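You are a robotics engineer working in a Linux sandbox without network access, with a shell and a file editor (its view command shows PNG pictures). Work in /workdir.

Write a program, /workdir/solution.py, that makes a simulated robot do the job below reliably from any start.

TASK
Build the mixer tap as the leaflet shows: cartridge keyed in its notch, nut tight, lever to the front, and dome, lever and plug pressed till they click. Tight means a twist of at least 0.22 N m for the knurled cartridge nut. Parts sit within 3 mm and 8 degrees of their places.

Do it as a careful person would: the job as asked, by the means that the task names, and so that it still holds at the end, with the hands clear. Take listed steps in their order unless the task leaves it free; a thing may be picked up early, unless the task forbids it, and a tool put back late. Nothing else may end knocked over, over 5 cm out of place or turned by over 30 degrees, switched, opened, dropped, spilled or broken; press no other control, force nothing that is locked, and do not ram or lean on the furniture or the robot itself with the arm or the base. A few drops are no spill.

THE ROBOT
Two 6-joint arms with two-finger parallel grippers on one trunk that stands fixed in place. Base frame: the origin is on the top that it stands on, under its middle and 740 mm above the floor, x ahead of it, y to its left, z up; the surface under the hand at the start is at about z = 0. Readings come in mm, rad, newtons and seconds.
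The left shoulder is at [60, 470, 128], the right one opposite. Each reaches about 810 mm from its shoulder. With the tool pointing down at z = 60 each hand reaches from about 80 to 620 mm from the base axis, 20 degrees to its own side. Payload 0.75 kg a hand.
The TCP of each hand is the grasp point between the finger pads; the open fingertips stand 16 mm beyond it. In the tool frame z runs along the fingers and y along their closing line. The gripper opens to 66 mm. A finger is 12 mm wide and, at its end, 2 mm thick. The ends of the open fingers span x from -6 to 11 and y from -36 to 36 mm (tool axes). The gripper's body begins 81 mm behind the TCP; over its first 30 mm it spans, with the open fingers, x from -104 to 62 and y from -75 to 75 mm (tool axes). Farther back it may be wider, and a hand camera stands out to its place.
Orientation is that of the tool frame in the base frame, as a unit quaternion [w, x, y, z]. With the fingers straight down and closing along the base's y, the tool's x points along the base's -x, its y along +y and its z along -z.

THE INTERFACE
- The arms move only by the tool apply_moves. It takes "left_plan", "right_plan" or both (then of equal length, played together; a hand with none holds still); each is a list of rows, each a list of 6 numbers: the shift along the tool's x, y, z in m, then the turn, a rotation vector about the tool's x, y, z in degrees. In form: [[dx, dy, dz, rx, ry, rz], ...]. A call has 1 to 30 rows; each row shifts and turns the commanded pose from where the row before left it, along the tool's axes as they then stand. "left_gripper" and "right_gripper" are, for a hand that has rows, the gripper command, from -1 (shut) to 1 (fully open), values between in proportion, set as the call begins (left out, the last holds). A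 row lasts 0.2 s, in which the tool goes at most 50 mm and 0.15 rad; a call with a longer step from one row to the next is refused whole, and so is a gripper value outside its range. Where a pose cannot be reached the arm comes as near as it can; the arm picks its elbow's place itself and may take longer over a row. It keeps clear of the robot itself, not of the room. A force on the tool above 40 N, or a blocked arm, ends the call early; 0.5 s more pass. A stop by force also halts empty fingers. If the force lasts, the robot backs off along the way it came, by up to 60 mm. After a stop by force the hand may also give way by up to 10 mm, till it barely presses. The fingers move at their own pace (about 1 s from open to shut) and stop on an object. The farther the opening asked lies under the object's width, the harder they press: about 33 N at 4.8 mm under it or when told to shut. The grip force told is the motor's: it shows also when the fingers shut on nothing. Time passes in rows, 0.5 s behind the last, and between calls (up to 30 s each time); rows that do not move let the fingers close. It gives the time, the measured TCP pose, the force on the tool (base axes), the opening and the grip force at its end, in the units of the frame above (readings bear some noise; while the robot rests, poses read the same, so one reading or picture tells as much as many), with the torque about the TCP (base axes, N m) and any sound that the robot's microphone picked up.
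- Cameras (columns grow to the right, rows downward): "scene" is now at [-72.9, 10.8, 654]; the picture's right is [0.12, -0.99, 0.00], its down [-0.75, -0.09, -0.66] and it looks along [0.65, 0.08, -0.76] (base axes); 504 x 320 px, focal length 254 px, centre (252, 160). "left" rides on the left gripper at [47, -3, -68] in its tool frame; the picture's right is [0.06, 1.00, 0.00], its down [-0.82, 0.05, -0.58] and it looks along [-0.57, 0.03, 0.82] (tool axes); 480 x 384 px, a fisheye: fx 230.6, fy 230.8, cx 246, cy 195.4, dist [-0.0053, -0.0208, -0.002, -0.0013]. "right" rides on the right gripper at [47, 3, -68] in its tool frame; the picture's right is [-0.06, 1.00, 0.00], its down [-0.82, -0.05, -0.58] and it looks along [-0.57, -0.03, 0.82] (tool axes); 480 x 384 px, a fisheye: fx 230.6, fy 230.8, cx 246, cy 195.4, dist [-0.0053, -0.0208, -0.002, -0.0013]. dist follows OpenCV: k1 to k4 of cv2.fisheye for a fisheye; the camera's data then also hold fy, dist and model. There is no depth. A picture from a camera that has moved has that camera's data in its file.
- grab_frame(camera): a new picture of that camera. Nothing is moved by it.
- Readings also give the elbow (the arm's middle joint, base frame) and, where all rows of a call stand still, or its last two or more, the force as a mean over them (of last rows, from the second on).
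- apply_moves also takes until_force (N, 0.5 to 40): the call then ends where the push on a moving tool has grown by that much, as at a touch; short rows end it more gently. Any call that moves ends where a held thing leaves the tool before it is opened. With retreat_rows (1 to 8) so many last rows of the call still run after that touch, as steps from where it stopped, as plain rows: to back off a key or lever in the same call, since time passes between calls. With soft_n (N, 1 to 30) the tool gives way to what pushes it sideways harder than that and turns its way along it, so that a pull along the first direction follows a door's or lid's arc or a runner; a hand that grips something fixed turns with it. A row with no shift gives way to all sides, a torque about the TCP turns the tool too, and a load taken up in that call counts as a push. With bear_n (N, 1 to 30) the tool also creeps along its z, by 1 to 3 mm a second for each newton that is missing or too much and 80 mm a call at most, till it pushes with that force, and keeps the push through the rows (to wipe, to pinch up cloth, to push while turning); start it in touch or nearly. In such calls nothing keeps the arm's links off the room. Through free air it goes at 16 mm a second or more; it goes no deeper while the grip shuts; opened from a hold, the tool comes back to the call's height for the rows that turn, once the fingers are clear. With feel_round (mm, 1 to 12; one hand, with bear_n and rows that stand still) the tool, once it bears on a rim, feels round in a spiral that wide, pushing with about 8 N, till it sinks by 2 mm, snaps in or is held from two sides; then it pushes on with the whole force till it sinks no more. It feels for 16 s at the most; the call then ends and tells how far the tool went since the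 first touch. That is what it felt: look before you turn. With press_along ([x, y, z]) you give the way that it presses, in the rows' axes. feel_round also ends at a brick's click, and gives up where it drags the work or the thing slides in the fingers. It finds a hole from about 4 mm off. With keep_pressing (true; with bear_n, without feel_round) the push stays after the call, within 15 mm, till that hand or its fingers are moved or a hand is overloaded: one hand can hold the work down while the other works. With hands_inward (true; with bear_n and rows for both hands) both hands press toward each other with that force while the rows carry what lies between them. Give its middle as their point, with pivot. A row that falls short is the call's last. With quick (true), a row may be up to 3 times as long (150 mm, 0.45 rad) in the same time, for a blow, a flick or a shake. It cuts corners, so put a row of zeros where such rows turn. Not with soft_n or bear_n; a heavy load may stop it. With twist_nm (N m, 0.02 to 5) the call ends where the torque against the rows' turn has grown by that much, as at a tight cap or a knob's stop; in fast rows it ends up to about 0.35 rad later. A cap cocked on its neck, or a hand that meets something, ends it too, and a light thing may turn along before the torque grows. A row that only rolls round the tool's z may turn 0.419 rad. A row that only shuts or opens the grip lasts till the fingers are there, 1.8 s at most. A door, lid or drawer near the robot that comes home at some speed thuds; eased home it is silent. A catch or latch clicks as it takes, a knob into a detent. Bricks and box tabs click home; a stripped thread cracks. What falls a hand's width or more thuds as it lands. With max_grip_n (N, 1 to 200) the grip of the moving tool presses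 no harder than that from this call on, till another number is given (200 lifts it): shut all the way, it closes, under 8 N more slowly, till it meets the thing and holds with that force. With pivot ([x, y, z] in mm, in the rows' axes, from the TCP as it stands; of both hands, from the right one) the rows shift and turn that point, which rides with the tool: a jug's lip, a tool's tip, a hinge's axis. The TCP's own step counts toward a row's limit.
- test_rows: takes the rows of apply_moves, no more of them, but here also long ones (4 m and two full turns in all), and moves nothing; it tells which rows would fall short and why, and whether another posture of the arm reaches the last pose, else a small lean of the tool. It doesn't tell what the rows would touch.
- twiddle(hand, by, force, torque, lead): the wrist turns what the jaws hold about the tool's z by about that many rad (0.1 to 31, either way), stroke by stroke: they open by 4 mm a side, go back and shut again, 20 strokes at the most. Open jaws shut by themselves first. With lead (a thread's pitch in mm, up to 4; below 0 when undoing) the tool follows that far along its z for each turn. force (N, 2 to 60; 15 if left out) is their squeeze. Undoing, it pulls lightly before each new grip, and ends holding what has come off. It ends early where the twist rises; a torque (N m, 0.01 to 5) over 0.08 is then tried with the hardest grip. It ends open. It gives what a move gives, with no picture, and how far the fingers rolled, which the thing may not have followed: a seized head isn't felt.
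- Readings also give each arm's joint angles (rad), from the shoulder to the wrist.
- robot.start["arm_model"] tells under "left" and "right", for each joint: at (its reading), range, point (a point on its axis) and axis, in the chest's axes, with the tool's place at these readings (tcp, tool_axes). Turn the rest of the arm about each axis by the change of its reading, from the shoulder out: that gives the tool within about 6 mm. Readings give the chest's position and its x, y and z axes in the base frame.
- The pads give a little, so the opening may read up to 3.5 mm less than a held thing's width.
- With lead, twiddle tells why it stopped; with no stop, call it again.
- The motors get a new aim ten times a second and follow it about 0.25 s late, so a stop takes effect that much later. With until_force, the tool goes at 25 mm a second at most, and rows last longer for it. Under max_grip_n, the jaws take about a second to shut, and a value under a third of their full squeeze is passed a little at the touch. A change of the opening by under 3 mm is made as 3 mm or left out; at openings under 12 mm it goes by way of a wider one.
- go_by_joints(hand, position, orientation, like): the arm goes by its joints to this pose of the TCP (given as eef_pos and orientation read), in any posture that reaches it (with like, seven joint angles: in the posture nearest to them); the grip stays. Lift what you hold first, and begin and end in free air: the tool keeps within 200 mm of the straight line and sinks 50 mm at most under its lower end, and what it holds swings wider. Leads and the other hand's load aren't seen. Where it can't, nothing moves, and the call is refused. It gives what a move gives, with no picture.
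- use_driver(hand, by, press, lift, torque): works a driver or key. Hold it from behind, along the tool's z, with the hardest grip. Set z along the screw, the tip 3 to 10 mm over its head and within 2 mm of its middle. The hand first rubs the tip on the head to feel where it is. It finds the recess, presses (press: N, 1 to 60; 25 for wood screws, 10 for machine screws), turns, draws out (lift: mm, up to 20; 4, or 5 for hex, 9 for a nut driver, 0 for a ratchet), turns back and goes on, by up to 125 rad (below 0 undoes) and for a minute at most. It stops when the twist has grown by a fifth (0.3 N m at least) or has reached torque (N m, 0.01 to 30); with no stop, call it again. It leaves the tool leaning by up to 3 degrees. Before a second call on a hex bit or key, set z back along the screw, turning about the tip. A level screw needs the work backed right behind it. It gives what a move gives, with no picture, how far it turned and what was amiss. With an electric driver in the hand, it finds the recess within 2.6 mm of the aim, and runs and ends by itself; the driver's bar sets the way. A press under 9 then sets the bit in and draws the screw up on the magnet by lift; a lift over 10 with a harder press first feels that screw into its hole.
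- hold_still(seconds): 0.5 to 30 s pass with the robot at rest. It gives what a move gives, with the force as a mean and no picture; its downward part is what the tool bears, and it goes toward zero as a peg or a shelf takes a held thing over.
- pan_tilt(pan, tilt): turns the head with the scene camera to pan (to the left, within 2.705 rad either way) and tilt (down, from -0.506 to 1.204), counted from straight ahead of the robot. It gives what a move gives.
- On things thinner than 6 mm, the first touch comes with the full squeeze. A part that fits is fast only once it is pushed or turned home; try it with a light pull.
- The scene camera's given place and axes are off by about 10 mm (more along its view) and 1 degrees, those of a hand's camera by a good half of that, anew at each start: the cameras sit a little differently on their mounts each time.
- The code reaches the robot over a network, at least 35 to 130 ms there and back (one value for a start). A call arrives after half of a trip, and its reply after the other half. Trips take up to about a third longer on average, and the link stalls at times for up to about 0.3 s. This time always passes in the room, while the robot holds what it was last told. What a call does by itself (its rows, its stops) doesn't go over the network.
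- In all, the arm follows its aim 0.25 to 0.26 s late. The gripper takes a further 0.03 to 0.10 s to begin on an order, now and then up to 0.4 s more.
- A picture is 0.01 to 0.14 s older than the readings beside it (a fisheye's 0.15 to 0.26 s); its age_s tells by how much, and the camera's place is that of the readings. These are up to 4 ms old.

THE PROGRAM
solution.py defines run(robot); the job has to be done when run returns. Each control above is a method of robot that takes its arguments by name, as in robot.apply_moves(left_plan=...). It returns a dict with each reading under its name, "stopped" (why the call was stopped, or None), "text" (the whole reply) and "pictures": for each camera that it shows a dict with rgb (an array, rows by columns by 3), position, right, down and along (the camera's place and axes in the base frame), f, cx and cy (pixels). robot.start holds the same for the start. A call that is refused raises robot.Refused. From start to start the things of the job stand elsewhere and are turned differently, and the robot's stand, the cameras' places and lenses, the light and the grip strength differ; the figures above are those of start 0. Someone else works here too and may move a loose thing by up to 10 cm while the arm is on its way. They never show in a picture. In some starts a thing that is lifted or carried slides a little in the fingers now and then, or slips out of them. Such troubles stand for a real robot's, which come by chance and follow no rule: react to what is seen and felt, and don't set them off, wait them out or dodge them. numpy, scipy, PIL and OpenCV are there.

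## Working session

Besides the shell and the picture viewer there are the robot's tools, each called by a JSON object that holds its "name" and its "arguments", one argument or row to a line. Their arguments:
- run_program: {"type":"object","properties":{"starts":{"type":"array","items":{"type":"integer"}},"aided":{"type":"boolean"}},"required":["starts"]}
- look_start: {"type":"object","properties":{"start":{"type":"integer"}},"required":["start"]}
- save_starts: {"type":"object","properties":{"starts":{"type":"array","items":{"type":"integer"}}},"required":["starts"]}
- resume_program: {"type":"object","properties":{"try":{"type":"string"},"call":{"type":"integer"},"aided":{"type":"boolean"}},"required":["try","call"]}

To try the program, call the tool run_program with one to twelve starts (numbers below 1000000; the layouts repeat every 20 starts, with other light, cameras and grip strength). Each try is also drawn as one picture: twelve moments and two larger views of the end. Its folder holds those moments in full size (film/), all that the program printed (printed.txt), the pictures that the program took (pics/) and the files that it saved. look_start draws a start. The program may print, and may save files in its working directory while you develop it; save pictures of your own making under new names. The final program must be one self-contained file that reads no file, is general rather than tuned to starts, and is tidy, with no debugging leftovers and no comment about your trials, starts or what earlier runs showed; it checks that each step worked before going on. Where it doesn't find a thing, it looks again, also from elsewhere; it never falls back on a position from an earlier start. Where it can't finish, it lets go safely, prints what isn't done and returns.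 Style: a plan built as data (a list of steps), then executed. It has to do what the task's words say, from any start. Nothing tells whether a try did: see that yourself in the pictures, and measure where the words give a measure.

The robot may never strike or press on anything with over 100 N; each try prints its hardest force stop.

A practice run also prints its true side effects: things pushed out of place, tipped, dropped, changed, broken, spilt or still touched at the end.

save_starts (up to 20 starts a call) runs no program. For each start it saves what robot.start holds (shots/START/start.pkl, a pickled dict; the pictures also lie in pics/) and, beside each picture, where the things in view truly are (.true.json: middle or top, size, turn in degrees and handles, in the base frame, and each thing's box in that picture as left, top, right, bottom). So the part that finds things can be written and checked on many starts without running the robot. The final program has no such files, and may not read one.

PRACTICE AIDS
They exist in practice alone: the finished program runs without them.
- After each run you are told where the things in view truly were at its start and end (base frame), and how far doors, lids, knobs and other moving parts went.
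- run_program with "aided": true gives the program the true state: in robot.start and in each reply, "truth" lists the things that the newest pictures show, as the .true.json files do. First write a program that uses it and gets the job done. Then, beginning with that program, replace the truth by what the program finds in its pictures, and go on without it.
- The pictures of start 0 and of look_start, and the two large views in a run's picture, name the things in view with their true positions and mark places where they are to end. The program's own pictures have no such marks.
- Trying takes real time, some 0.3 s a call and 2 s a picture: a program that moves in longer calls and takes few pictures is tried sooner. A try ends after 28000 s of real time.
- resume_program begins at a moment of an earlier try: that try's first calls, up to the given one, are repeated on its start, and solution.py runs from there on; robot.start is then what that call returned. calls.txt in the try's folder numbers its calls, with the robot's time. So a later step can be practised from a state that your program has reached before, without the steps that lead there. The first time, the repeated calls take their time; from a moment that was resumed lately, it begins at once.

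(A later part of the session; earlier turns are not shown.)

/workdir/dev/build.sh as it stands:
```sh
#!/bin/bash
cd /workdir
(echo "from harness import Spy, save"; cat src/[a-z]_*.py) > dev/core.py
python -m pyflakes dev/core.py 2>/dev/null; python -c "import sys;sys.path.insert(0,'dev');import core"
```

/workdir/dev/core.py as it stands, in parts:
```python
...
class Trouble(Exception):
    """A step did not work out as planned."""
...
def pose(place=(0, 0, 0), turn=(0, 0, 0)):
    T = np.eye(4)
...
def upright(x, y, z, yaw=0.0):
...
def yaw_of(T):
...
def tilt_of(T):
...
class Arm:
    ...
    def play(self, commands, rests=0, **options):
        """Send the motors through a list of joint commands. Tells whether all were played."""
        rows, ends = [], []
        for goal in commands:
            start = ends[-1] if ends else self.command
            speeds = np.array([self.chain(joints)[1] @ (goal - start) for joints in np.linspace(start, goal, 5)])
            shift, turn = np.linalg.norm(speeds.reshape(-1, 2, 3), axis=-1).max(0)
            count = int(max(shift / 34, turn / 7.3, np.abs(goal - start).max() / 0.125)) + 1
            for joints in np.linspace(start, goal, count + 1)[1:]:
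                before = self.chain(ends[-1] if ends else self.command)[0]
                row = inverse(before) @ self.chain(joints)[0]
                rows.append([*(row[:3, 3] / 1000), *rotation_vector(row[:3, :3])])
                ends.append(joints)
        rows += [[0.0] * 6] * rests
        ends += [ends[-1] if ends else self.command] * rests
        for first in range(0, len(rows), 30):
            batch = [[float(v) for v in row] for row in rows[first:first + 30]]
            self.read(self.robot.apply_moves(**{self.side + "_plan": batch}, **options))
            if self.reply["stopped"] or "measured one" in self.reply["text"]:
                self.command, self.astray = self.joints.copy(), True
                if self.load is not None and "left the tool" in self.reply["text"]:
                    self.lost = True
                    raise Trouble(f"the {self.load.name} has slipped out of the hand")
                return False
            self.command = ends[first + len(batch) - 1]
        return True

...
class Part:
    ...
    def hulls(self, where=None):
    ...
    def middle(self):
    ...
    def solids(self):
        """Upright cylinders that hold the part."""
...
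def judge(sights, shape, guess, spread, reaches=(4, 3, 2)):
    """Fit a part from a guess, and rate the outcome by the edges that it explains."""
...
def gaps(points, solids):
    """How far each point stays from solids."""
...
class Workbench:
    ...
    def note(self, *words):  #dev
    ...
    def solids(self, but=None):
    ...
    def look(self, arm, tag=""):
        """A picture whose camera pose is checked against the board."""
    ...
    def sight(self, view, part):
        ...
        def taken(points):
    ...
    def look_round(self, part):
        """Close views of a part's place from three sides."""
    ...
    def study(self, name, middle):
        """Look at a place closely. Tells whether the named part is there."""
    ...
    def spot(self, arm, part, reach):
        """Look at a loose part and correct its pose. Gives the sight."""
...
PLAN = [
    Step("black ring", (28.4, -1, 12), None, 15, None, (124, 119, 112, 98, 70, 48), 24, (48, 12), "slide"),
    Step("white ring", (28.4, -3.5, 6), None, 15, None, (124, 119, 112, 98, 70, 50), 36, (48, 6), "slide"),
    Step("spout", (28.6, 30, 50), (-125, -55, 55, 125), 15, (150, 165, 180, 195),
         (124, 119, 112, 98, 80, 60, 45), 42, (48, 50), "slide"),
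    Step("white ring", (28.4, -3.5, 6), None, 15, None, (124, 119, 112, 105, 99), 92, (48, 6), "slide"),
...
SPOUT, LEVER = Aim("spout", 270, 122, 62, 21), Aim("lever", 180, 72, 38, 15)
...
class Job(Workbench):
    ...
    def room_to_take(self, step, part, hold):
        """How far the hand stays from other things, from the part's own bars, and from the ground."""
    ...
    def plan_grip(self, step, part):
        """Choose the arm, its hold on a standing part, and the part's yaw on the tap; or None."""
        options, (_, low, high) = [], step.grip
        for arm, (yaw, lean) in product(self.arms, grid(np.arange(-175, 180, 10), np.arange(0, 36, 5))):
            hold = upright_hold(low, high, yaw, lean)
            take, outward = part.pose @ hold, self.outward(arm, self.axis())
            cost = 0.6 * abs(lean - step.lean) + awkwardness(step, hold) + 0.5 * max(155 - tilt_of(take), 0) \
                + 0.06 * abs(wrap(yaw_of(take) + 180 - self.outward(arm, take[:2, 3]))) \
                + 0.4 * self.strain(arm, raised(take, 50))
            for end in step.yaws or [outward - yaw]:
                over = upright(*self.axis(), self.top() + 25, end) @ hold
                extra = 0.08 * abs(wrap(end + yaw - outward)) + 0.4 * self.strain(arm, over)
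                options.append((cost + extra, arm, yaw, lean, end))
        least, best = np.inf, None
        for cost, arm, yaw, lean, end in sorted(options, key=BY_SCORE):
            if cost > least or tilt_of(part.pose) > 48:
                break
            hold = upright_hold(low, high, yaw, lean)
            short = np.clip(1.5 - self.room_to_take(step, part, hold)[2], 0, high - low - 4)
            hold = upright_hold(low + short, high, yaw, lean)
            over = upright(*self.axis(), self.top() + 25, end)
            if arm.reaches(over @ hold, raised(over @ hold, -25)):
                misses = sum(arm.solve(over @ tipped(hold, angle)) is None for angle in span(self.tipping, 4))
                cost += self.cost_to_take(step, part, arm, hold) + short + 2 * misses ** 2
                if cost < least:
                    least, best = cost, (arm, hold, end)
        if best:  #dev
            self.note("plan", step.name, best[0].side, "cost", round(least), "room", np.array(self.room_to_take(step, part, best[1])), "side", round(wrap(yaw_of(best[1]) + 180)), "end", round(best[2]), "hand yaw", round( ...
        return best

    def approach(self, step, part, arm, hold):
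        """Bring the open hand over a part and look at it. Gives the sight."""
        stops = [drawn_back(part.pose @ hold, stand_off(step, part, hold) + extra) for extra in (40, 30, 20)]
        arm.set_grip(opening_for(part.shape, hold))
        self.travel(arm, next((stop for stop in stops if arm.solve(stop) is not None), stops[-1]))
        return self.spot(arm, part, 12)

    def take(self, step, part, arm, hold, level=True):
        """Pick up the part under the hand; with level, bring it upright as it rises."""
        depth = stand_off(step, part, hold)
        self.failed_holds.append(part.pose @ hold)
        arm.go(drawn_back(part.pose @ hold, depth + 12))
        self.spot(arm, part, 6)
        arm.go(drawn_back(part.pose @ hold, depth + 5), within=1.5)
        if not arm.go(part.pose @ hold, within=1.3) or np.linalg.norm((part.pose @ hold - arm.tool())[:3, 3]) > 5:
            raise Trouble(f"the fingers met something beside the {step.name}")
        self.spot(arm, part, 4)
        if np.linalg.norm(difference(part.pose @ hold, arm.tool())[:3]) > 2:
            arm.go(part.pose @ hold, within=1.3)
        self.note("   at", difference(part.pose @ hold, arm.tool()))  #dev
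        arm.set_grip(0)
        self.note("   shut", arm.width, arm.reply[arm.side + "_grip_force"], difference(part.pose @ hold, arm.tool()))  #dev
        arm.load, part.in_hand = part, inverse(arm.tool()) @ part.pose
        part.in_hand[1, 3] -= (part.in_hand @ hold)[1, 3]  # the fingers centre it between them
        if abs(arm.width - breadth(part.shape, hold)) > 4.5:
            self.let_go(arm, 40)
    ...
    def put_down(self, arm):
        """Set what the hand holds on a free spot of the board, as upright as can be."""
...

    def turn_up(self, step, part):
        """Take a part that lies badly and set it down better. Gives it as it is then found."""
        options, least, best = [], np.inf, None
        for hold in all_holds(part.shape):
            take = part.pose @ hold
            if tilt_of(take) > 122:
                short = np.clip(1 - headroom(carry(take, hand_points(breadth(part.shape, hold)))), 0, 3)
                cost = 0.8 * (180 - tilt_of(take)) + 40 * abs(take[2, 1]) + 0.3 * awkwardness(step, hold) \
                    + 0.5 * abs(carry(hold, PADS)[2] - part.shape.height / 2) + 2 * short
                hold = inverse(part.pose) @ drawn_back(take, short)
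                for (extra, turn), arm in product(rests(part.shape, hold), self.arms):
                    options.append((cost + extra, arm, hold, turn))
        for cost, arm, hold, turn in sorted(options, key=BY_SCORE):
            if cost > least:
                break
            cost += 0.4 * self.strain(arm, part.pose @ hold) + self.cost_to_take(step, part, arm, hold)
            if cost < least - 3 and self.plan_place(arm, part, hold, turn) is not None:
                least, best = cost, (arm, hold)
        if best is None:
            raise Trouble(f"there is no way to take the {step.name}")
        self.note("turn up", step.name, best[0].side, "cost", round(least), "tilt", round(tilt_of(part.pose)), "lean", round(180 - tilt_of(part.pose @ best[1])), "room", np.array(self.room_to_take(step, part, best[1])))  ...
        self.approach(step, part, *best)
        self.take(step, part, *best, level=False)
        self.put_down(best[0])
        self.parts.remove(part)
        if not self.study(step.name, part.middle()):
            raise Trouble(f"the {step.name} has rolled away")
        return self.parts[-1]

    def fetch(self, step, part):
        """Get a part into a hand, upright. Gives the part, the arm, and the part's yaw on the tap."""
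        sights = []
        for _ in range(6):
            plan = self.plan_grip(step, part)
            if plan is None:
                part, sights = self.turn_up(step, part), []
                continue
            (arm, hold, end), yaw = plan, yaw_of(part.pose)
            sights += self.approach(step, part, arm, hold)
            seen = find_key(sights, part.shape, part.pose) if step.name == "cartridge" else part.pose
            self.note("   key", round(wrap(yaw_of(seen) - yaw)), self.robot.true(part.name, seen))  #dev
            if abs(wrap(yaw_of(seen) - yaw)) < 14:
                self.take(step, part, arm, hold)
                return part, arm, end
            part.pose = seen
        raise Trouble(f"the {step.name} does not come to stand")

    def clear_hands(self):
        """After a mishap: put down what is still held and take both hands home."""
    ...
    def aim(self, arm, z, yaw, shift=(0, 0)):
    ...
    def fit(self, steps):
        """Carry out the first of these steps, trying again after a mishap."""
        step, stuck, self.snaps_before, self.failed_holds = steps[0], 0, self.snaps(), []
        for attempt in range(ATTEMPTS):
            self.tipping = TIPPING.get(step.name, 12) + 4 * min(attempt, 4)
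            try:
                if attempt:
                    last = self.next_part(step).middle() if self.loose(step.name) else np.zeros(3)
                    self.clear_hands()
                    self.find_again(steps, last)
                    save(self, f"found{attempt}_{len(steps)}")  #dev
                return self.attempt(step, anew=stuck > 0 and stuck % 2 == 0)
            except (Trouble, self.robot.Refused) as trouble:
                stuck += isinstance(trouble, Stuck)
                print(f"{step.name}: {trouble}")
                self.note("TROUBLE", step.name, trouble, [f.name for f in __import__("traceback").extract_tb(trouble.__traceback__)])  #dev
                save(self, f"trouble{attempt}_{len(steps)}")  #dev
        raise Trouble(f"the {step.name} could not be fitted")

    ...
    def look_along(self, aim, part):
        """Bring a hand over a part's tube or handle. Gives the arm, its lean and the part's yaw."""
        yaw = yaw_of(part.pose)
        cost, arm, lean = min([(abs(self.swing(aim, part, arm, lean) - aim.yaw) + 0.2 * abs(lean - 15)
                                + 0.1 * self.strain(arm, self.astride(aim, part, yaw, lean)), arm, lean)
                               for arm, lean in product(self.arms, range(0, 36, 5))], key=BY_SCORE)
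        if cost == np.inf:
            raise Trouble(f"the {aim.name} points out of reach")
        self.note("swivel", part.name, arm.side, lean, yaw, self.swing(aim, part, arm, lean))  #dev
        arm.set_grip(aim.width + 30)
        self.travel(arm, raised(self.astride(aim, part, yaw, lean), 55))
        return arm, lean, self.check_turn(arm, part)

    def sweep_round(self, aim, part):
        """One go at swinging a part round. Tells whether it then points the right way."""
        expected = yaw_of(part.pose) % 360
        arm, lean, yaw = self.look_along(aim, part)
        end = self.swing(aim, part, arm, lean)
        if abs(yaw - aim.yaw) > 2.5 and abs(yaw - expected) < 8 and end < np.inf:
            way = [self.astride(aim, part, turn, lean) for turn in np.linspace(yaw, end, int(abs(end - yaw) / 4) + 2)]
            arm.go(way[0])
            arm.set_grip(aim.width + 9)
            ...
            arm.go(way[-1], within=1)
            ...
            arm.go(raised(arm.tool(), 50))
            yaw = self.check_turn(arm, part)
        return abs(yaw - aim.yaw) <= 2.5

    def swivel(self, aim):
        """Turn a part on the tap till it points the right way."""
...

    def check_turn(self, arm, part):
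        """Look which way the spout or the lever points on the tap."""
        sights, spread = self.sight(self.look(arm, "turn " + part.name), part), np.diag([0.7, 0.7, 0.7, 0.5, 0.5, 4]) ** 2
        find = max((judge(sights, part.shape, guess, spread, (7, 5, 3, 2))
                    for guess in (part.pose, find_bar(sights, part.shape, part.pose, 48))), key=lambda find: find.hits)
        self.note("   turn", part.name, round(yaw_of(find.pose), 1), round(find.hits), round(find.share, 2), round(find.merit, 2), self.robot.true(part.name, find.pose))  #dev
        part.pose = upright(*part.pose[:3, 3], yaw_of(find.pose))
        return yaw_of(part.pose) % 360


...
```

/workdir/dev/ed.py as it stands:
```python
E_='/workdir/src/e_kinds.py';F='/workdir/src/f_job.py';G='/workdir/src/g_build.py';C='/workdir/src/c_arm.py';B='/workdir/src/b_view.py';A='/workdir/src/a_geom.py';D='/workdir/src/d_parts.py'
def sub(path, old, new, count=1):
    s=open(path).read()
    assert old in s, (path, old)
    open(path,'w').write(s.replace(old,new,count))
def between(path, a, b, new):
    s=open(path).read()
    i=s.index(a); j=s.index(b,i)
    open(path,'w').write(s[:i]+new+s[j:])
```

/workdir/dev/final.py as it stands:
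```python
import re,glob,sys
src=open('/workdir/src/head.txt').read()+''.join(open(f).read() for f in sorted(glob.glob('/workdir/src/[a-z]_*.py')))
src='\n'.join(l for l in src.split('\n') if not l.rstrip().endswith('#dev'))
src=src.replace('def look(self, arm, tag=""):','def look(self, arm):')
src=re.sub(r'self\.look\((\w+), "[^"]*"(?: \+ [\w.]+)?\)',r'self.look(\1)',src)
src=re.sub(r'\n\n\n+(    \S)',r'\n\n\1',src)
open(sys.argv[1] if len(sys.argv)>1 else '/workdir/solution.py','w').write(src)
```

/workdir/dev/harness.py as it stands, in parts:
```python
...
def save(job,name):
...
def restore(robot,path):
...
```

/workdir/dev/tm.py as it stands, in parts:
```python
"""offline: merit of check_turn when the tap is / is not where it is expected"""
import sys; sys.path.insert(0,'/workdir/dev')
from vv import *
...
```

```bash
cd /workdir; python - <<'EOF'
import sys; sys.path.insert(0,'/workdir/dev')
from ed import *
sub(G,'''        return arm, lean, self.check_turn(arm, part)''','''        return arm, lean, self.check_turn([self.look(arm, "turn " + part.name)], part)''')
sub(G,'''            yaw = self.check_turn(arm, part)''','''            yaw = self.check_turn([self.look(arm, "turn " + part.name)], part)''')
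sub(G,'''                self.clear_hands()
        raise Trouble(f"the {aim.name} does not point the right way")''','''                self.clear_hands()
                self.check_turn(self.look_round(part), part)
        raise Trouble(f"the {aim.name} does not point the right way")''')
sub(G,'''    def check_turn(self, arm, part):
        """Look which way the spout or the lever points on the tap."""
        sights, spread = self.sight(self.look(arm, "turn " + part.name), part), np.diag([0.7, 0.7, 0.7, 0.5, 0.5, 4]) ** 2
        find = max((judge(sights, part.shape, guess, spread, (7, 5, 3, 2))
''','''    def check_turn(self, views, part):
        """Which way these views show the spout or the lever to point on the tap."""
        sights = [sight for view in views for sight in self.sight(view, part)]
        if not sights:
            raise Trouble(f"there is no view of the {part.name}")
        find = max((judge(sights, part.shape, guess, np.diag([0.7, 0.7, 0.7, 0.5, 0.5, 4]) ** 2, (7, 5, 3, 2))
''')
sub(G,'''        part.pose = upright(*part.pose[:3, 3], yaw_of(find.pose))
        return yaw_of''','''        if find.merit < (0.42 if len(views) == 1 else 0.37):
            raise Trouble(f"the {part.name} is not seen in its place")
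        part.pose = upright(*part.pose[:3, 3], yaw_of(find.pose))
        return yaw_of''')
EOF
bash dev/build.sh; grep -h "CHECKPOINT swivel" runs/053_start128/log.txt runs/047_start73/log.txt
cat > solution.py <<'EOF'
import sys; sys.path.insert(0,'/workdir/dev')
from core import *
from harness import *
def run(robot):
    job=restore(robot,'/workdir/runs/053_start128/ck_swivel.pkl')
    job.swivel(SPOUT)
    job.clear_hands()
    for name in ("spout","lever"):
        part=next(p for p in job.parts if p.name==name)
        try: print(name, job.check_turn(job.look_round(part),part))
        except Trouble as e: print(e)
        job.clear_hands()
EOF
```

```text
[489 646s] CHECKPOINT swivel call 489
[607 893s] CHECKPOINT swivel call 607
```

{"name": "resume_program", "arguments": {
  "try": "053_start128",
  "call": 489,
  "aided": true
}}

```text
start 128: the program ran to its end; ended at 756 s after 69 calls; force stops 0; side effects: none; picture: runs/056_start128/film.png
truly, at the start (base frame, mm): black base ring middle [245.0, 145.0, 26.0], turned -90.0 degrees; white slide ring middle [245.0, 240.0, 23.0], turned -90.0 degrees; white slide ring middle [330.0, 200.0, 23.0], turned -90.0 degrees; swivel spout middle [420.0, 187.0, 60.0], turned 90.0 degrees; blue tap cartridge middle [244.0, -116.0, 47.0], turned -55.0 degrees; knurled cartridge nut middle [256.0, -194.0, 22.0], turned -73.0 degrees; chrome dome middle [330.0, -125.0, 35.0], turned -90.0 degrees; tap lever middle [420.0, -93.0, 37.0], turned 0.0 degrees; red lever plug middle [330.0, -215.0, 19.0], turned -90.0 degrees; tap body middle [275.0, 10.0, 68.0], turned -90.0 degrees; tap parts board middle [330.0, 10.0, 28.0], turned -90.0 degrees; mixer tap leaflet middle [582.0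, 72.0, 133.0], turned -90.0 degrees; folded blue t-shirt middle [391.0, -447.0, 29.0], turned -89.0 degrees; folded blue t-shirt middle [397.0, -443.0, 9.0], turned -91.0 degrees; blue work t-shirt middle [378.0, 479.0, 54.0], its own corners (two of the hem, then the upper outer ends) [[467.0, 449.0, 2.0], [418.0, 468.0, 1.0], [481.0, 540.0, 16.0], [451.0, 522.0, 5.0]], the middle of its top edge [349.0, 484.0, 98.0], 10% lying open
truly, at the end (base frame, mm): black base ring middle [276.0, 9.0, 30.0], turned -92.0 degrees; white slide ring middle [276.0, 9.0, 95.0], turned -98.0 degrees; white slide ring middle [276.0, 9.0, 39.0], turned -92.0 degrees; swivel spout middle [275.0, -62.0, 84.0], turned -90.0 degrees; chrome dome middle [275.0, 9.0, 122.0], turned -82.0 degrees; tap lever middle [238.0, 10.0, 167.0], turned -91.0 degrees; red lever plug middle [275.0, 9.0, 173.0], turned -67.0 degrees; blue work t-shirt middle [378.0, 479.0, 54.0], its own corners (two of the hem, then the upper outer ends) [[467.0, 449.0, 2.0], [418.0, 468.0, 1.0], [481.0, 540.0, 16.0], [451.0, 522.0, 5.0]], the middle of its top edge [349.0, 484.0, 98.0], 10% lying open; folded blue t-shirt middle [391.0, -447.0, 29.0], turned -89.0 degrees; folded blue t-shirt middle [397.0, -443.0, 9.0], turned -91.0 degrees; tap body middle [275.0, 9.0, 68.0], turned -90.0 degrees; tap parts board middle [330.0, 10.0, 28.0], turned -90.0 degrees
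spout 270.1215233305568
lever 178.38529282666573
```

```bash
cd /workdir; d=$(ls -d runs/056*); grep -E "swivel|route|  turn |TROUBLE|>>" $d/log.txt | cut -c1-170 | head -40; python dev/final.py
```

```text
[489 646s] swivel spout left 10 149.44508524617143 209.44508524617143
[490 647s] route right [ -40. -330.  260.] room 59 top 260 ways 1 ends 16 117
[492 652s] route left [-105.03   62.61  159.  ] room 60 top 262 ways 1 ends 106 17
[495 657s]    turn spout 150.0 68 0.68 0.66 | ERR [-0.5  1.   0.5] tilt 1 dyaw -0
[507 673s]    turn spout -150.4 52 0.54 0.52 | ERR [-2.2  0.5  0.5] tilt 1 dyaw 1
[507 673s] swivel spout right 15 -150.3825153968423 270.0
[508 674s] route left [-40. 330. 260.] room 16 top 280 ways 91 ends 16 106
[511 685s] route right [-106.03  -59.7   159.  ] room 57 top 262 ways 1 ends 109 20
[514 690s]    turn spout -150.8 63 0.58 0.57 | ERR [-2.   0.8  1.2] tilt 1 dyaw 0
[522 702s]    turn spout -90.3 64 0.59 0.57 | ERR [-0.5 -0.9  1.4] tilt 1 dyaw -0
[524 703s] route right [ -40. -330.  260.] room 94 top 260 ways 1 ends 14 110
[526 709s] route left [-40. 330. 260.] room 106 top 262 ways 1 ends 107 106
[530 713s] route left [ 27.98  35.   180.97] room 62 top 260 ways 1 ends 104 22
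[533 719s] route left [-21.81  39.82 220.97] room 21 top 221 ways 1 ends 22 21
[535 723s] route left [-47.23  -3.27 220.97] room 20 top 222 ways 1 ends 22 22
[537 726s]    turn spout -89.9 156 0.59 0.58 | ERR [-0.5  0.4  0.9] tilt 1 dyaw 0
[539 728s] route left [-40. 330. 260.] room 57 top 260 ways 1 ends 23 104
[541 733s] route right [ -40. -330.  260.] room 110 top 262 ways 1 ends 110 110
[544 736s] route left [ 27.6   36.08 246.44] room 64 top 262 ways 1 ends 105 50
[547 741s] route left [-20.48  40.57 246.44] room 44 top 246 ways 1 ends 50 44
[549 745s] route left [-44.87  -1.1  246.44] room 45 top 248 ways 1 ends 45 44
[552 748s]    turn lever 178.4 160 0.6 0.59 | ERR [-0.7  0.8  0.4] tilt 0 dyaw -1
[554 750s] route left [-40. 330. 260.] room 57 top 260 ways 1 ends 44 104
[556 754s] route right [ -40. -330.  260.] room 110 top 261 ways 1 ends 110 110
```

```bash
cd /workdir; cat dev/inj.sh; sed -n 1,50p dev/exp_inject.py; bash dev/inj.sh "['spout','cartridge','dome','lever']" 0.35 11; cat solution.py
```

```text
#!/bin/bash
# usage: inj.sh "python list or None" P SEED
cd /workdir; bash dev/build.sh
printf "import sys; sys.path.insert(0,'/workdir/dev')\nimport exp_inject as e\ne.ONLY=$1;e.P=${2:-1};e.SEED=${3:-0}\nrun=e.run\n" > solution.py
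"""Practice only: lets parts fall on the way to the tap, to exercise the recovery."""
import core
from core import *
from harness import *
P=1.0; ONLY=None; SEED=0
class Clumsy(Job):
    def put_on(self,step,part,arm,end):
        n=sum(p.fitted for p in self.parts)
        done=self.__dict__.setdefault('dropped',set())
        rng=np.random.default_rng([int(abs(self.arms[0].rest[0])*1e4),n,SEED])
        if n in done or rng.random()>P or (ONLY and step.name not in ONLY): return core.Job0.put_on(self,step,part,arm,end)
        done.add(n)
        a=arm.tool()@part.in_hand;b=upright(*self.axis(),self.top()+22,end)
        d=difference(b,a);mid=nudged(a,d*rng.uniform(0.1,0.95));mid[2,3]=b[2,3]
        while arm.solve(mid@inverse(part.in_hand)) is None: mid=nudged(mid,difference(b,mid)*.3)
        self.travel(arm,mid@inverse(part.in_hand))
        self.note('DROP',step.name,mid[:3,3])
        T=nudged(arm.tool(),np.r_[unit(d[:3]*[1,1,0])*15,0,0,0])
        arm.follow(arm.line_to(T),**{arm.side+'_gripper':1.0})
        arm.lost=True;part.pose=arm.tool()@part.in_hand
        raise Trouble('dropped on purpose')
core.Job0=core.Job;core.Job=Clumsy;core.ATTEMPTS=4
run=core.run
import sys; sys.path.insert(0,'/workdir/dev')
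import exp_inject as e
e.ONLY=['spout','cartridge','dome','lever'];e.P=0.35;e.SEED=11
run=e.run
```

{"name": "run_program", "arguments": {
  "starts": [139,132,144,133,148,147],
  "aided": true
}}

```text
start 139: the program ran to its end; ended at 1772 s after 1110 calls; force stops 0; side effects: none; picture: runs/057_start139/film.png
truly, at the start (base frame, mm): black base ring middle [245.0, 145.0, 26.0], turned -90.0 degrees; white slide ring middle [245.0, 240.0, 23.0], turned -90.0 degrees; white slide ring middle [330.0, 200.0, 23.0], turned -90.0 degrees; swivel spout middle [420.0, 187.0, 60.0], turned 90.0 degrees; blue tap cartridge middle [259.0, -135.0, 47.0], turned -89.0 degrees; knurled cartridge nut middle [245.0, -210.0, 22.0], turned -90.0 degrees; chrome dome middle [330.0, -125.0, 35.0], turned -90.0 degrees; tap lever middle [420.0, -93.0, 37.0], turned 0.0 degrees; red lever plug middle [317.0, -218.0, 19.0], turned 37.0 degrees; tap body middle [275.0, 10.0, 68.0], turned -90.0 degrees; tap parts board middle [330.0, 10.0, 28.0], turned -90.0 degrees; mixer tap leaflet middle [636.0, 42.0, 133.0], turned -94.0 degrees; folded blue t-shirt middle [391.0, -447.0, 29.0], turned -89.0 degrees; folded blue t-shirt middle [397.0, -443.0, 9.0], turned -91.0 degrees; blue work t-shirt middle [378.0, 479.0, 54.0], its own corners (two of the hem, then the upper outer ends) [[467.0, 449.0, 2.0], [418.0, 468.0, 1.0], [481.0, 540.0, 16.0], [451.0, 522.0, 5.0]], the middle of its top edge [349.0, 484.0, 98.0], 10% lying open
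truly, at the end (base frame, mm): black base ring middle [275.0, 9.0, 30.0], turned -92.0 degrees; white slide ring middle [276.0, 9.0, 95.0], turned -88.0 degrees; white slide ring middle [275.0, 10.0, 39.0], turned -91.0 degrees; swivel spout middle [275.0, -62.0, 84.0], turned -90.0 degrees; chrome dome middle [275.0, 10.0, 122.0], turned -2.0 degrees; tap lever middle [238.0, 9.0, 167.0], turned -90.0 degrees; red lever plug middle [275.0, 9.0, 173.0], turned 57.0 degrees; blue work t-shirt middle [378.0, 479.0, 54.0], its own corners (two of the hem, then the upper outer ends) [[467.0, 449.0, 2.0], [418.0, 468.0, 1.0], [481.0, 540.0, 16.0], [451.0, 522.0, 5.0]], the middle of its top edge [349.0, 484.0, 98.0], 10% lying open; folded blue t-shirt middle [391.0, -447.0, 29.0], turned -89.0 degrees; folded blue t-shirt middle [397.0, -443.0, 9.0], turned -91.0 degrees; tap body middle [275.0, 10.0, 68.0], turned -90.0 degrees; tap parts board middle [330.0, 10.0, 28.0], turned -90.0 degrees
spout: dropped on purpose
spout: the spout has slipped out of the hand
spout: the spout has slipped out of the hand
cartridge: dropped on purpose
cartridge: there is no way to take the cartridge
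dome: dropped on purpose

start 132: the program ran to its end; ended at 754 s after 542 calls; force stops 1, the hardest at 44 N; side effects: none; picture: runs/057_start132/film.png
truly, at the start (base frame, mm): black base ring middle [245.0, 195.0, 26.0], turned -90.0 degrees; white slide ring middle [245.0, 290.0, 23.0], turned -90.0 degrees; white slide ring middle [330.0, 250.0, 23.0], turned -90.0 degrees; swivel spout middle [420.0, 237.0, 60.0], turned 90.0 degrees; blue tap cartridge middle [244.0, -66.0, 47.0], turned -55.0 degrees; knurled cartridge nut middle [245.0, -160.0, 22.0], turned -90.0 degrees; chrome dome middle [330.0, -75.0, 35.0], turned -90.0 degrees; tap lever middle [420.0, -43.0, 37.0], turned 0.0 degrees; red lever plug middle [336.0, -159.0, 19.0], turned 77.0 degrees; tap body middle [275.0, 60.0, 68.0], turned -90.0 degrees; tap parts board middle [330.0, 60.0, 28.0], turned -90.0 degrees; mixer tap leaflet middle [591.0, 21.0, 133.0], turned -95.0 degrees; folded blue t-shirt middle [391.0, -397.0, 29.0], turned -89.0 degrees; folded blue t-shirt middle [397.0, -393.0, 9.0], turned -91.0 degrees; blue work t-shirt middle [378.0, 529.0, 54.0], its own corners (two of the hem, then the upper outer ends) [[467.0, 499.0, 2.0], [418.0, 518.0, 1.0], [481.0, 590.0, 16.0], [451.0, 572.0, 5.0]], the middle of its top edge [349.0, 534.0, 98.0], 10% lying open
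truly, at the end (base frame, mm): black base ring middle [275.0, 60.0, 30.0], turned -52.0 degrees; white slide ring middle [276.0, 60.0, 95.0], turned -114.0 degrees; white slide ring middle [275.0, 60.0, 39.0], turned -52.0 degrees; swivel spout middle [274.0, -12.0, 84.0], turned -91.0 degrees; chrome dome middle [275.0, 60.0, 122.0], turned -90.0 degrees; tap lever middle [238.0, 60.0, 167.0], turned -91.0 degrees; red lever plug middle [275.0, 59.0, 173.0], turned 102.0 degrees; blue work t-shirt middle [378.0, 529.0, 54.0], its own corners (two of the hem, then the upper outer ends) [[467.0, 499.0, 2.0], [418.0, 518.0, 1.0], [481.0, 590.0, 16.0], [451.0, 572.0, 5.0]], the middle of its top edge [349.0, 534.0, 98.0], 10% lying open; folded blue t-shirt middle [391.0, -397.0, 29.0], turned -89.0 degrees; folded blue t-shirt middle [397.0, -393.0, 9.0], turned -91.0 degrees; tap body middle [275.0, 60.0, 68.0], turned -90.0 degrees; tap parts board middle [330.0, 60.0, 28.0], turned -90.0 degrees
lever: dropped on purpose

start 144: the program ran to its end; ended at 1164 s after 832 calls; force stops 0; side effects: none; picture: runs/057_start144/film.png
truly, at the start (base frame, mm): black base ring middle [245.0, 95.0, 26.0], turned -90.0 degrees; white slide ring middle [245.0, 190.0, 23.0], turned -90.0 degrees; white slide ring middle [330.0, 150.0, 23.0], turned -90.0 degrees; swivel spout middle [420.0, 137.0, 60.0], turned 90.0 degrees; blue tap cartridge middle [233.0, -144.0, 47.0], turned -167.0 degrees; knurled cartridge nut middle [245.0, -260.0, 22.0], turned -90.0 degrees; chrome dome middle [320.0, -158.0, 35.0], turned -52.0 degrees; tap lever middle [420.0, -143.0, 37.0], turned 0.0 degrees; red lever plug middle [335.0, -246.0, 19.0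], turned 59.0 degrees; tap body middle [275.0, -40.0, 68.0], turned -90.0 degrees; tap parts board middle [330.0, -40.0, 28.0], turned -90.0 degrees; mixer tap leaflet middle [640.0, -6.0, 133.0], turned -88.0 degrees; blue work t-shirt middle [378.0, 429.0, 54.0], its own corners (two of the hem, then the upper outer ends) [[467.0, 399.0, 2.0], [418.0, 418.0, 1.0], [481.0, 490.0, 16.0], [451.0, 472.0, 5.0]], the middle of its top edge [348.0, 434.0, 98.0], 10% lying open; folded blue t-shirt middle [391.0, -497.0, 29.0], turned -89.0 degrees; folded blue t-shirt middle [397.0, -493.0, 9.0], turned -91.0 degrees
truly, at the end (base frame, mm): black base ring middle [275.0, -39.0, 30.0], turned -91.0 degrees; white slide ring middle [275.0, -40.0, 95.0], turned -76.0 degrees; white slide ring middle [276.0, -39.0, 39.0], turned -62.0 degrees; swivel spout middle [274.0, -111.0, 84.0], turned -90.0 degrees; blue tap cartridge middle [273.0, -39.0, 126.0], turned -90.0 degrees; chrome dome middle [275.0, -39.0, 122.0], turned -34.0 degrees; tap lever middle [238.0, -39.0, 167.0], turned -90.0 degrees; red lever plug middle [275.0, -39.0, 173.0], turned 78.0 degrees; blue work t-shirt middle [378.0, 429.0, 54.0], its own corners (two of the hem, then the upper outer ends) [[467.0, 399.0, 2.0], [418.0, 418.0, 1.0], [481.0, 490.0, 16.0], [451.0, 472.0, 5.0]], the middle of its top edge [348.0, 434.0, 98.0], 10% lying open; folded blue t-shirt middle [391.0, -497.0, 29.0], turned -89.0 degrees; folded blue t-shirt middle [397.0, -493.0, 9.0], turned -91.0 degrees; tap body middle [275.0, -39.0, 68.0], turned -90.0 degrees; tap parts board middle [330.0, -40.0, 28.0], turned -90.0 degrees
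cartridge: dropped on purpose
lever: dropped on purpose

start 133: the program ran to its end; ended at 1089 s after 747 calls; force stops 0; side effects: none; picture: runs/057_start133/film.png
truly, at the start (base frame, mm): black base ring middle [245.0, 195.0, 26.0], turned -90.0 degrees; white slide ring middle [245.0, 290.0, 23.0], turned -90.0 degrees; white slide ring middle [330.0, 250.0, 23.0], turned -90.0 degrees; swivel spout middle [420.0, 237.0, 60.0], turned 90.0 degrees; blue tap cartridge middle [244.0, -66.0, 47.0], turned -55.0 degrees; knurled cartridge nut middle [245.0, -160.0, 22.0], turned -90.0 degrees; chrome dome middle [330.0, -75.0, 35.0], turned -90.0 degrees; tap lever middle [420.0, -43.0, 37.0], turned 0.0 degrees; red lever plug middle [330.0, -165.0, 19.0], turned -90.0 degrees; tap body middle [275.0, 60.0, 68.0], turned -90.0 degrees; tap parts board middle [330.0, 60.0, 28.0], turned -90.0 degrees; mixer tap leaflet middle [622.0, 80.0, 133.0], turned -89.0 degrees; folded blue t-shirt middle [391.0, -397.0, 29.0], turned -89.0 degrees; blue work t-shirt middle [378.0, 529.0, 54.0], its own corners (two of the hem, then the upper outer ends) [[467.0, 499.0, 2.0], [418.0, 518.0, 1.0], [481.0, 590.0, 16.0], [451.0, 572.0, 5.0]], the middle of its top edge [349.0, 534.0, 98.0], 10% lying open; folded blue t-shirt middle [397.0, -393.0, 9.0], turned -91.0 degrees
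truly, at the end (base frame, mm): black base ring middle [275.0, 58.0, 30.0], turned -96.0 degrees; white slide ring middle [276.0, 58.0, 95.0], turned -87.0 degrees; white slide ring middle [276.0, 59.0, 39.0], turned -96.0 degrees; swivel spout middle [275.0, -13.0, 84.0], turned -90.0 degrees; chrome dome middle [276.0, 59.0, 122.0], turned -79.0 degrees; tap lever middle [238.0, 59.0, 167.0], turned -92.0 degrees; red lever plug middle [275.0, 58.0, 173.0], turned -65.0 degrees; blue work t-shirt middle [378.0, 529.0, 54.0], its own corners (two of the hem, then the upper outer ends) [[467.0, 499.0, 2.0], [418.0, 518.0, 1.0], [481.0, 590.0, 16.0], [451.0, 572.0, 5.0]], the middle of its top edge [349.0, 534.0, 98.0], 10% lying open; folded blue t-shirt middle [391.0, -397.0, 29.0], turned -89.0 degrees; folded blue t-shirt middle [397.0, -393.0, 9.0], turned -91.0 degrees; tap body middle [276.0, 59.0, 68.0], turned -90.0 degrees; tap parts board middle [330.0, 60.0, 28.0], turned -90.0 degrees
cartridge: dropped on purpose
dome: the dome is no longer where it was
lever: dropped on purpose

start 148: the program ran to its end; ended at 674 s after 431 calls; force stops 0; side effects: none; picture: runs/057_start148/film.png
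truly, at the start (base frame, mm): black base ring middle [245.0, 145.0, 26.0], turned -90.0 degrees; white slide ring middle [245.0, 240.0, 23.0], turned -90.0 degrees; white slide ring middle [330.0, 200.0, 23.0], turned -90.0 degrees; swivel spout middle [420.0, 187.0, 60.0], turned 90.0 degrees; blue tap cartridge middle [244.0, -116.0, 47.0], turned -55.0 degrees; knurled cartridge nut middle [256.0, -194.0, 22.0], turned -73.0 degrees; chrome dome middle [330.0, -125.0, 35.0], turned -90.0 degrees; tap lever middle [420.0, -93.0, 37.0], turned 0.0 degrees; red lever plug middle [330.0, -215.0, 19.0], turned -90.0 degrees; tap body middle [275.0, 10.0, 68.0], turned -90.0 degrees; tap parts board middle [330.0, 10.0, 28.0], turned -90.0 degrees; mixer tap leaflet middle [582.0, 72.0, 133.0], turned -90.0 degrees; folded blue t-shirt middle [391.0, -447.0, 29.0], turned -89.0 degrees; folded blue t-shirt middle [397.0, -443.0, 9.0], turned -91.0 degrees; blue work t-shirt middle [378.0, 479.0, 54.0], its own corners (two of the hem, then the upper outer ends) [[467.0, 449.0, 2.0], [418.0, 468.0, 1.0], [481.0, 540.0, 16.0], [451.0, 522.0, 5.0]], the middle of its top edge [349.0, 484.0, 98.0], 10% lying open
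truly, at the end (base frame, mm): black base ring middle [274.0, 10.0, 30.0], turned -98.0 degrees; white slide ring middle [275.0, 10.0, 95.0], turned -103.0 degrees; white slide ring middle [275.0, 10.0, 39.0], turned -110.0 degrees; swivel spout middle [203.0, 11.0, 83.0], turned 179.0 degrees; blue tap cartridge middle [283.0, -138.0, 30.0], turned -173.0 degrees; knurled cartridge nut middle [256.0, -194.0, 22.0], turned -73.0 degrees; chrome dome middle [330.0, -125.0, 35.0], turned -90.0 degrees; tap lever middle [420.0, -94.0, 36.0], turned 0.0 degrees; red lever plug middle [330.0, -215.0, 19.0], turned -90.0 degrees; blue work t-shirt middle [378.0, 479.0, 54.0], its own corners (two of the hem, then the upper outer ends) [[467.0, 449.0, 2.0], [418.0, 468.0, 1.0], [481.0, 540.0, 16.0], [451.0, 522.0, 5.0]], the middle of its top edge [349.0, 484.0, 98.0], 10% lying open; folded blue t-shirt middle [391.0, -447.0, 29.0], turned -89.0 degrees; folded blue t-shirt middle [397.0, -443.0, 9.0], turned -91.0 degrees; tap body middle [275.0, 10.0, 68.0], turned -90.0 degrees; tap parts board middle [330.0, 10.0, 28.0], turned -90.0 degrees
cartridge: dropped on purpose
cartridge: there is no way to take the cartridge
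cartridge: there is no way to take the cartridge
cartridge: there is no way to take the cartridge
Stopped: the cartridge could not be fitted. Not done: fitting the cartridge, fitting the nut, fitting the dome, fitting the lever, fitting the plug, pointing the spout.

start 147: the program ran to its end; ended at 931 s after 627 calls; force stops 0; side effects: none; picture: runs/057_start147/film.png
truly, at the start (base frame, mm): black base ring middle [245.0, 95.0, 26.0], turned -90.0 degrees; white slide ring middle [245.0, 190.0, 23.0], turned -90.0 degrees; white slide ring middle [330.0, 150.0, 23.0], turned -90.0 degrees; swivel spout middle [420.0, 137.0, 60.0], turned 90.0 degrees; blue tap cartridge middle [244.0, -166.0, 47.0], turned -55.0 degrees; knurled cartridge nut middle [228.0, -249.0, 22.0], turned 44.0 degrees; chrome dome middle [330.0, -175.0, 35.0], turned -90.0 degrees; tap lever middle [420.0, -143.0, 37.0], turned 0.0 degrees; red lever plug middle [332.0, -238.0, 19.0], turned -143.0 degrees; tap body middle [275.0, -40.0, 68.0], turned -90.0 degrees; tap parts board middle [330.0, -40.0, 28.0], turned -90.0 degrees; mixer tap leaflet middle [578.0, 61.0, 133.0], turned -90.0 degrees; folded blue t-shirt middle [391.0, -497.0, 29.0], turned -89.0 degrees; folded blue t-shirt middle [397.0, -493.0, 9.0], turned -91.0 degrees; blue work t-shirt middle [378.0, 429.0, 54.0], its own corners (two of the hem, then the upper outer ends) [[467.0, 399.0, 2.0], [418.0, 418.0, 1.0], [481.0, 490.0, 16.0], [451.0, 472.0, 5.0]], the middle of its top edge [348.0, 434.0, 98.0], 10% lying open
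truly, at the end (base frame, mm): black base ring middle [275.0, -39.0, 30.0], turned -92.0 degrees; white slide ring middle [275.0, -40.0, 95.0], turned -72.0 degrees; white slide ring middle [275.0, -39.0, 39.0], turned -92.0 degrees; swivel spout middle [274.0, -111.0, 84.0], turned -90.0 degrees; blue tap cartridge middle [272.0, -39.0, 126.0], turned -91.0 degrees; chrome dome middle [274.0, -39.0, 122.0], turned -79.0 degrees; tap lever middle [237.0, -40.0, 167.0], turned -89.0 degrees; red lever plug middle [274.0, -39.0, 173.0], turned -123.0 degrees; blue work t-shirt middle [378.0, 429.0, 54.0], its own corners (two of the hem, then the upper outer ends) [[467.0, 399.0, 2.0], [418.0, 418.0, 1.0], [481.0, 490.0, 16.0], [451.0, 472.0, 5.0]], the middle of its top edge [348.0, 434.0, 98.0], 10% lying open; folded blue t-shirt middle [391.0, -497.0, 29.0], turned -89.0 degrees; folded blue t-shirt middle [397.0, -493.0, 9.0], turned -91.0 degrees; tap body middle [274.0, -39.0, 68.0], turned -90.0 degrees; tap parts board middle [330.0, -40.0, 28.0], turned -90.0 degrees; mixer tap leaflet middle [578.0, 61.0, 133.0], turned -90.0 degrees
spout: dropped on purpose
```

```bash
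cd /workdir; python dev/final.py; for d in runs/057_*; do echo "== $d"; grep -E "TROUBLE" $d/log.txt | cut -c1-150 | head -12; grep " route " $d/log.txt | awk '{for(i=1;i<=NF;i++) if($i=="room" && $(i+1)<14) print}' | sed 's/  */ /g' | head -6; done
```

```text
== runs/057_start132
[381 529s] TROUBLE lever dropped on purpose ['fit', 'attempt', 'put_on']
== runs/057_start133
[204 250s] TROUBLE cartridge dropped on purpose ['fit', 'attempt', 'put_on']
[396 569s] TROUBLE dome the dome is no longer where it was ['fit', 'attempt', 'fetch', 'take', 'spot']
[494 710s] TROUBLE lever dropped on purpose ['fit', 'attempt', 'put_on']
== runs/057_start139
[162 218s] TROUBLE spout dropped on purpose ['fit', 'attempt', 'put_on']
[231 334s] TROUBLE spout the spout has slipped out of the hand ['fit', 'attempt', 'fetch', 'take', 'go', 'follow', 'play']
[232 335s] TROUBLE spout the spout has slipped out of the hand ['fit', 'clear_hands', 'set_grip', 'play']
[431 665s] TROUBLE cartridge dropped on purpose ['fit', 'attempt', 'put_on']
[516 811s] TROUBLE cartridge there is no way to take the cartridge ['fit', 'attempt', 'fetch', 'turn_up']
[779 1268s] TROUBLE dome dropped on purpose ['fit', 'attempt', 'put_on']
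== runs/057_start144
[241 309s] TROUBLE cartridge dropped on purpose ['fit', 'attempt', 'put_on']
[561 772s] TROUBLE lever dropped on purpose ['fit', 'attempt', 'put_on']
== runs/057_start147
[136 188s] TROUBLE spout dropped on purpose ['fit', 'attempt', 'put_on']
== runs/057_start148
[186 225s] TROUBLE cartridge dropped on purpose ['fit', 'attempt', 'put_on']
[273 369s] TROUBLE cartridge there is no way to take the cartridge ['fit', 'attempt', 'fetch', 'turn_up']
[348 507s] TROUBLE cartridge there is no way to take the cartridge ['fit', 'attempt', 'fetch', 'turn_up']
[424 643s] TROUBLE cartridge there is no way to take the cartridge ['fit', 'attempt', 'fetch', 'turn_up']
```

```bash
cd /workdir; diff -q solution.py <(python dev/final.py /dev/stdout); grep -E "study|found " runs/057_start148/log.txt | tail -6 | cut -c1-170; sed -n '/^\[231 /,/^\[233 /p' runs/057_start139/log.txt | cut -c1-260 | head -6; grep -E "study cartridge|turn up cart|TROUBLE cart" runs/057_start139/log.txt | cut -c1-150 | head -6; python - <<'EOF'
import glob
from PIL import Image
fs=sorted(glob.glob('runs/057_start148/pics/*.png'))[-3:]
W=Image.new('RGB',(480*3,384))
for k,f in enumerate(fs): W.paste(Image.open(f).convert('RGB'),(480*k,0))
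W.save('/tmp/m.png')
EOF
```

```text
[348 507s]    study cartridge 3 [  10.57 -147.83   28.96] tilt 90 [  0.59  89.52   0.59  89.53   0.26 141.1 ] True | ERR [ 0.6 -0.1 -0.7] tilt 90 dyaw 90
[382 573s] found nut [ -18.51 -204.29   13.37] yaw 0 tilt 1.3 0.75
[382 573s] found dome [  54.5  -134.7    12.97] yaw 0 tilt 0.6 0.6
[382 573s] found lever [144.4  -64.63  22.54] yaw -90 tilt 5.7 0.59
[382 573s] found plug [  55.01 -224.73   14.27] yaw 0 tilt 3.3 0.55
[424 643s]    study cartridge 3 [  10.57 -147.68   29.03] tilt 90 [  0.6   89.6    0.29 111.33   0.2  133.23] True | ERR [ 0.6  0.1 -0.7] tilt 90 dyaw 89
[231 334s]    >> apply_moves {} stopped in row 3 (left hand): the held thing left the tool; the commanded pose is now the measured one | stopped in row 3 (left hand): the held thing left the tool; the commanded pose is now the measured one
[231 334s] TROUBLE spout the spout has slipped out of the hand ['fit', 'attempt', 'fetch', 'take', 'go', 'follow', 'play']
[231 334s] CHECKPOINT trouble1_7 call 231
[232 335s]    >> apply_moves {'left_gripper': -1.0, 'max_grip_n': 200} stopped in row 1 (left hand): the held thing left the tool; the commanded pose is now the measured one | stopped in row 1 (left hand): the held thing left the tool; the commanded pose is no
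[232 335s] TROUBLE spout the spout has slipped out of the hand ['fit', 'clear_hands', 'set_grip', 'play']
[232 335s] CHECKPOINT trouble2_7 call 232
[431 665s] TROUBLE cartridge dropped on purpose ['fit', 'attempt', 'put_on']
[479 742s]    study cartridge 3 [ 0.76 -3.18 90.88] tilt 174 [  0.51 173.8    0.5  174.15   0.5  173.72] False | ERR [ -5.9 169.9  63.1] tilt 90 dyaw 
[516 811s]    study cartridge 3 [   5.39 -174.69   29.27] tilt 89 [  0.59  89.46   0.48  90.48   0.2  137.06] True | ERR [-1.8  0.1 -0.3] tilt 90 dyaw
[516 811s] TROUBLE cartridge there is no way to take the cartridge ['fit', 'attempt', 'fetch', 'turn_up']
[592 949s]    study cartridge 3 [   5.46 -174.72   29.41] tilt 89 [ 0.58 89.42  0.57 89.52  0.47 90.62] True | ERR [1.4 0.5 1.3] tilt 90 dyaw 90
[592 949s] turn up cartridge right cost 123 tilt 89 lean 34 room [0.33 1.   6.1 ]
```

View /tmp/m.png

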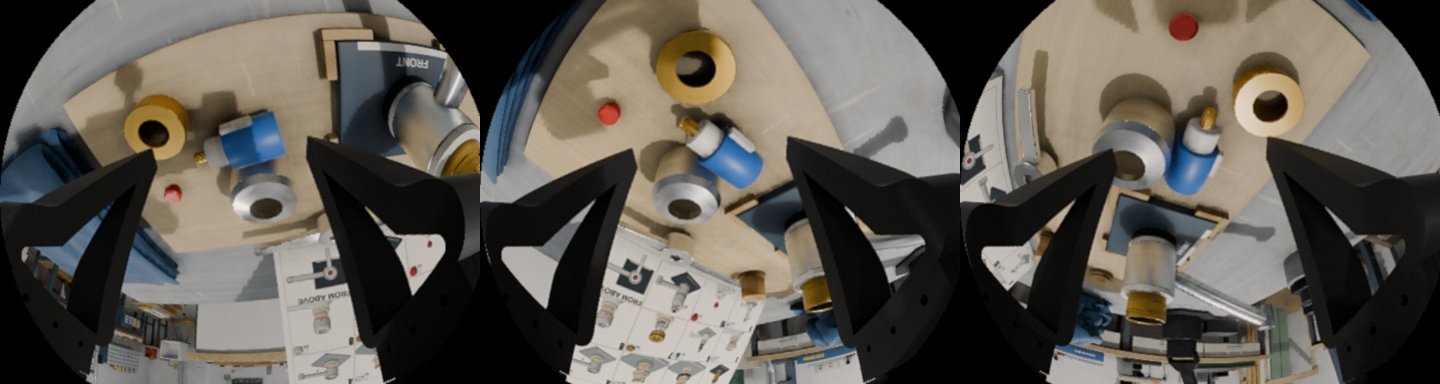

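```bash
cd /workdir; cp -r src old/src15; python - <<'EOF'
import sys; sys.path.insert(0,'/workdir/dev')
from ed import *
sub(C,'''if self.load is not None and "left the tool" in self.reply["text"]:''','''if self.load is not None and not self.lost and "left the tool" in self.reply["text"]:''')
sub(G,'''    def turn_up(self, step, part):
        """Take a part that lies badly and set it down better. Gives it as it is then found."""
        options''','''    def plan_move(self, step, part):
        """Choose the arm and the hold by which to take a part and set it down most upright; or None."""
        options''')
sub(G,'''        if best is None:
            raise Trouble(f"there is no way to take the {step.name}")
        self.note("turn up", step.name, best[0].side, "cost", round(least), "tilt", round(tilt_of(part.pose)), "lean", round(180 - tilt_of(part.pose @ best[1])), "room", np.array(self.room_to_take(step, part, best[1])))  #dev
        self.approach(step, part, *best)
        self.take(step, part, *best, level=False)
        self.put_down(best[0])
        self.parts.remove(part)
        if not self.study(step.name, part.middle()):
            raise Trouble(f"the {step.name} has rolled away")
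        return self.parts[-1]
''','''        if best:  #dev
            self.note("turn up", step.name, best[0].side, "cost", round(least), "tilt", round(tilt_of(part.pose)), "lean", round(180 - tilt_of(part.pose @ best[1])), "room", np.array(self.room_to_take(step, part, best[1])))  #dev
        return best

    def move(self, part):
        """Set a part down on a free spot. Gives it as it is then found, or None if it can't be taken."""
        step = next(step for step in PLAN if step.name == part.name)
        plan = self.plan_move(step, part)
        if plan is None:
            return None
        self.approach(step, part, *plan)
        self.take(step, part, *plan, level=False)
        self.put_down(plan[0])
        self.parts.remove(part)
        if not self.study(part.name, part.middle()):
            raise Trouble(f"the {part.name} has rolled away")
        return self.parts[-1]

    def turn_up(self, part):
        """Set a part that lies badly down better, or else move a neighbour that hems it in. Gives the part."""
        def distance(other):
            return gaps(np.vstack(part.hulls()), other.solids()).min()

        near = [other for other in self.parts if other is not part and not other.fitted and distance(other) < 28]
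        moved = self.move(part)
        if moved is None and not any(self.move(other) for other in sorted(near, key=distance)):
            raise Trouble(f"there is no way to take the {part.name}")
        return moved or part
''')
sub(G,"part, sights = self.turn_up(step, part), []","part, sights = self.turn_up(part), []")
EOF
bash dev/build.sh; python dev/final.py /tmp/final_c.py; awk 'length>125' /tmp/final_c.py | wc -l; python -m pyflakes /tmp/final_c.py 2>&1 | head; grep "CHECKPOINT found1" runs/057_start148/log.txt
cat > solution.py <<'EOF'
import sys; sys.path.insert(0,'/workdir/dev')
import core, exp_inject
from core import *
from harness import *
core.ATTEMPTS=8; exp_inject.P=0
def run(robot):
    job=restore(robot,'/workdir/runs/057_start148/ck_found1_5.pkl')
    for step in range(4,9): job.fit(list(PLAN[step:]))
    job.swivel(SPOUT)
    job.clear_hands()
EOF
```

```text
0
python3.13: No module named pyflakes
[273 369s] CHECKPOINT found1_5 call 273
```

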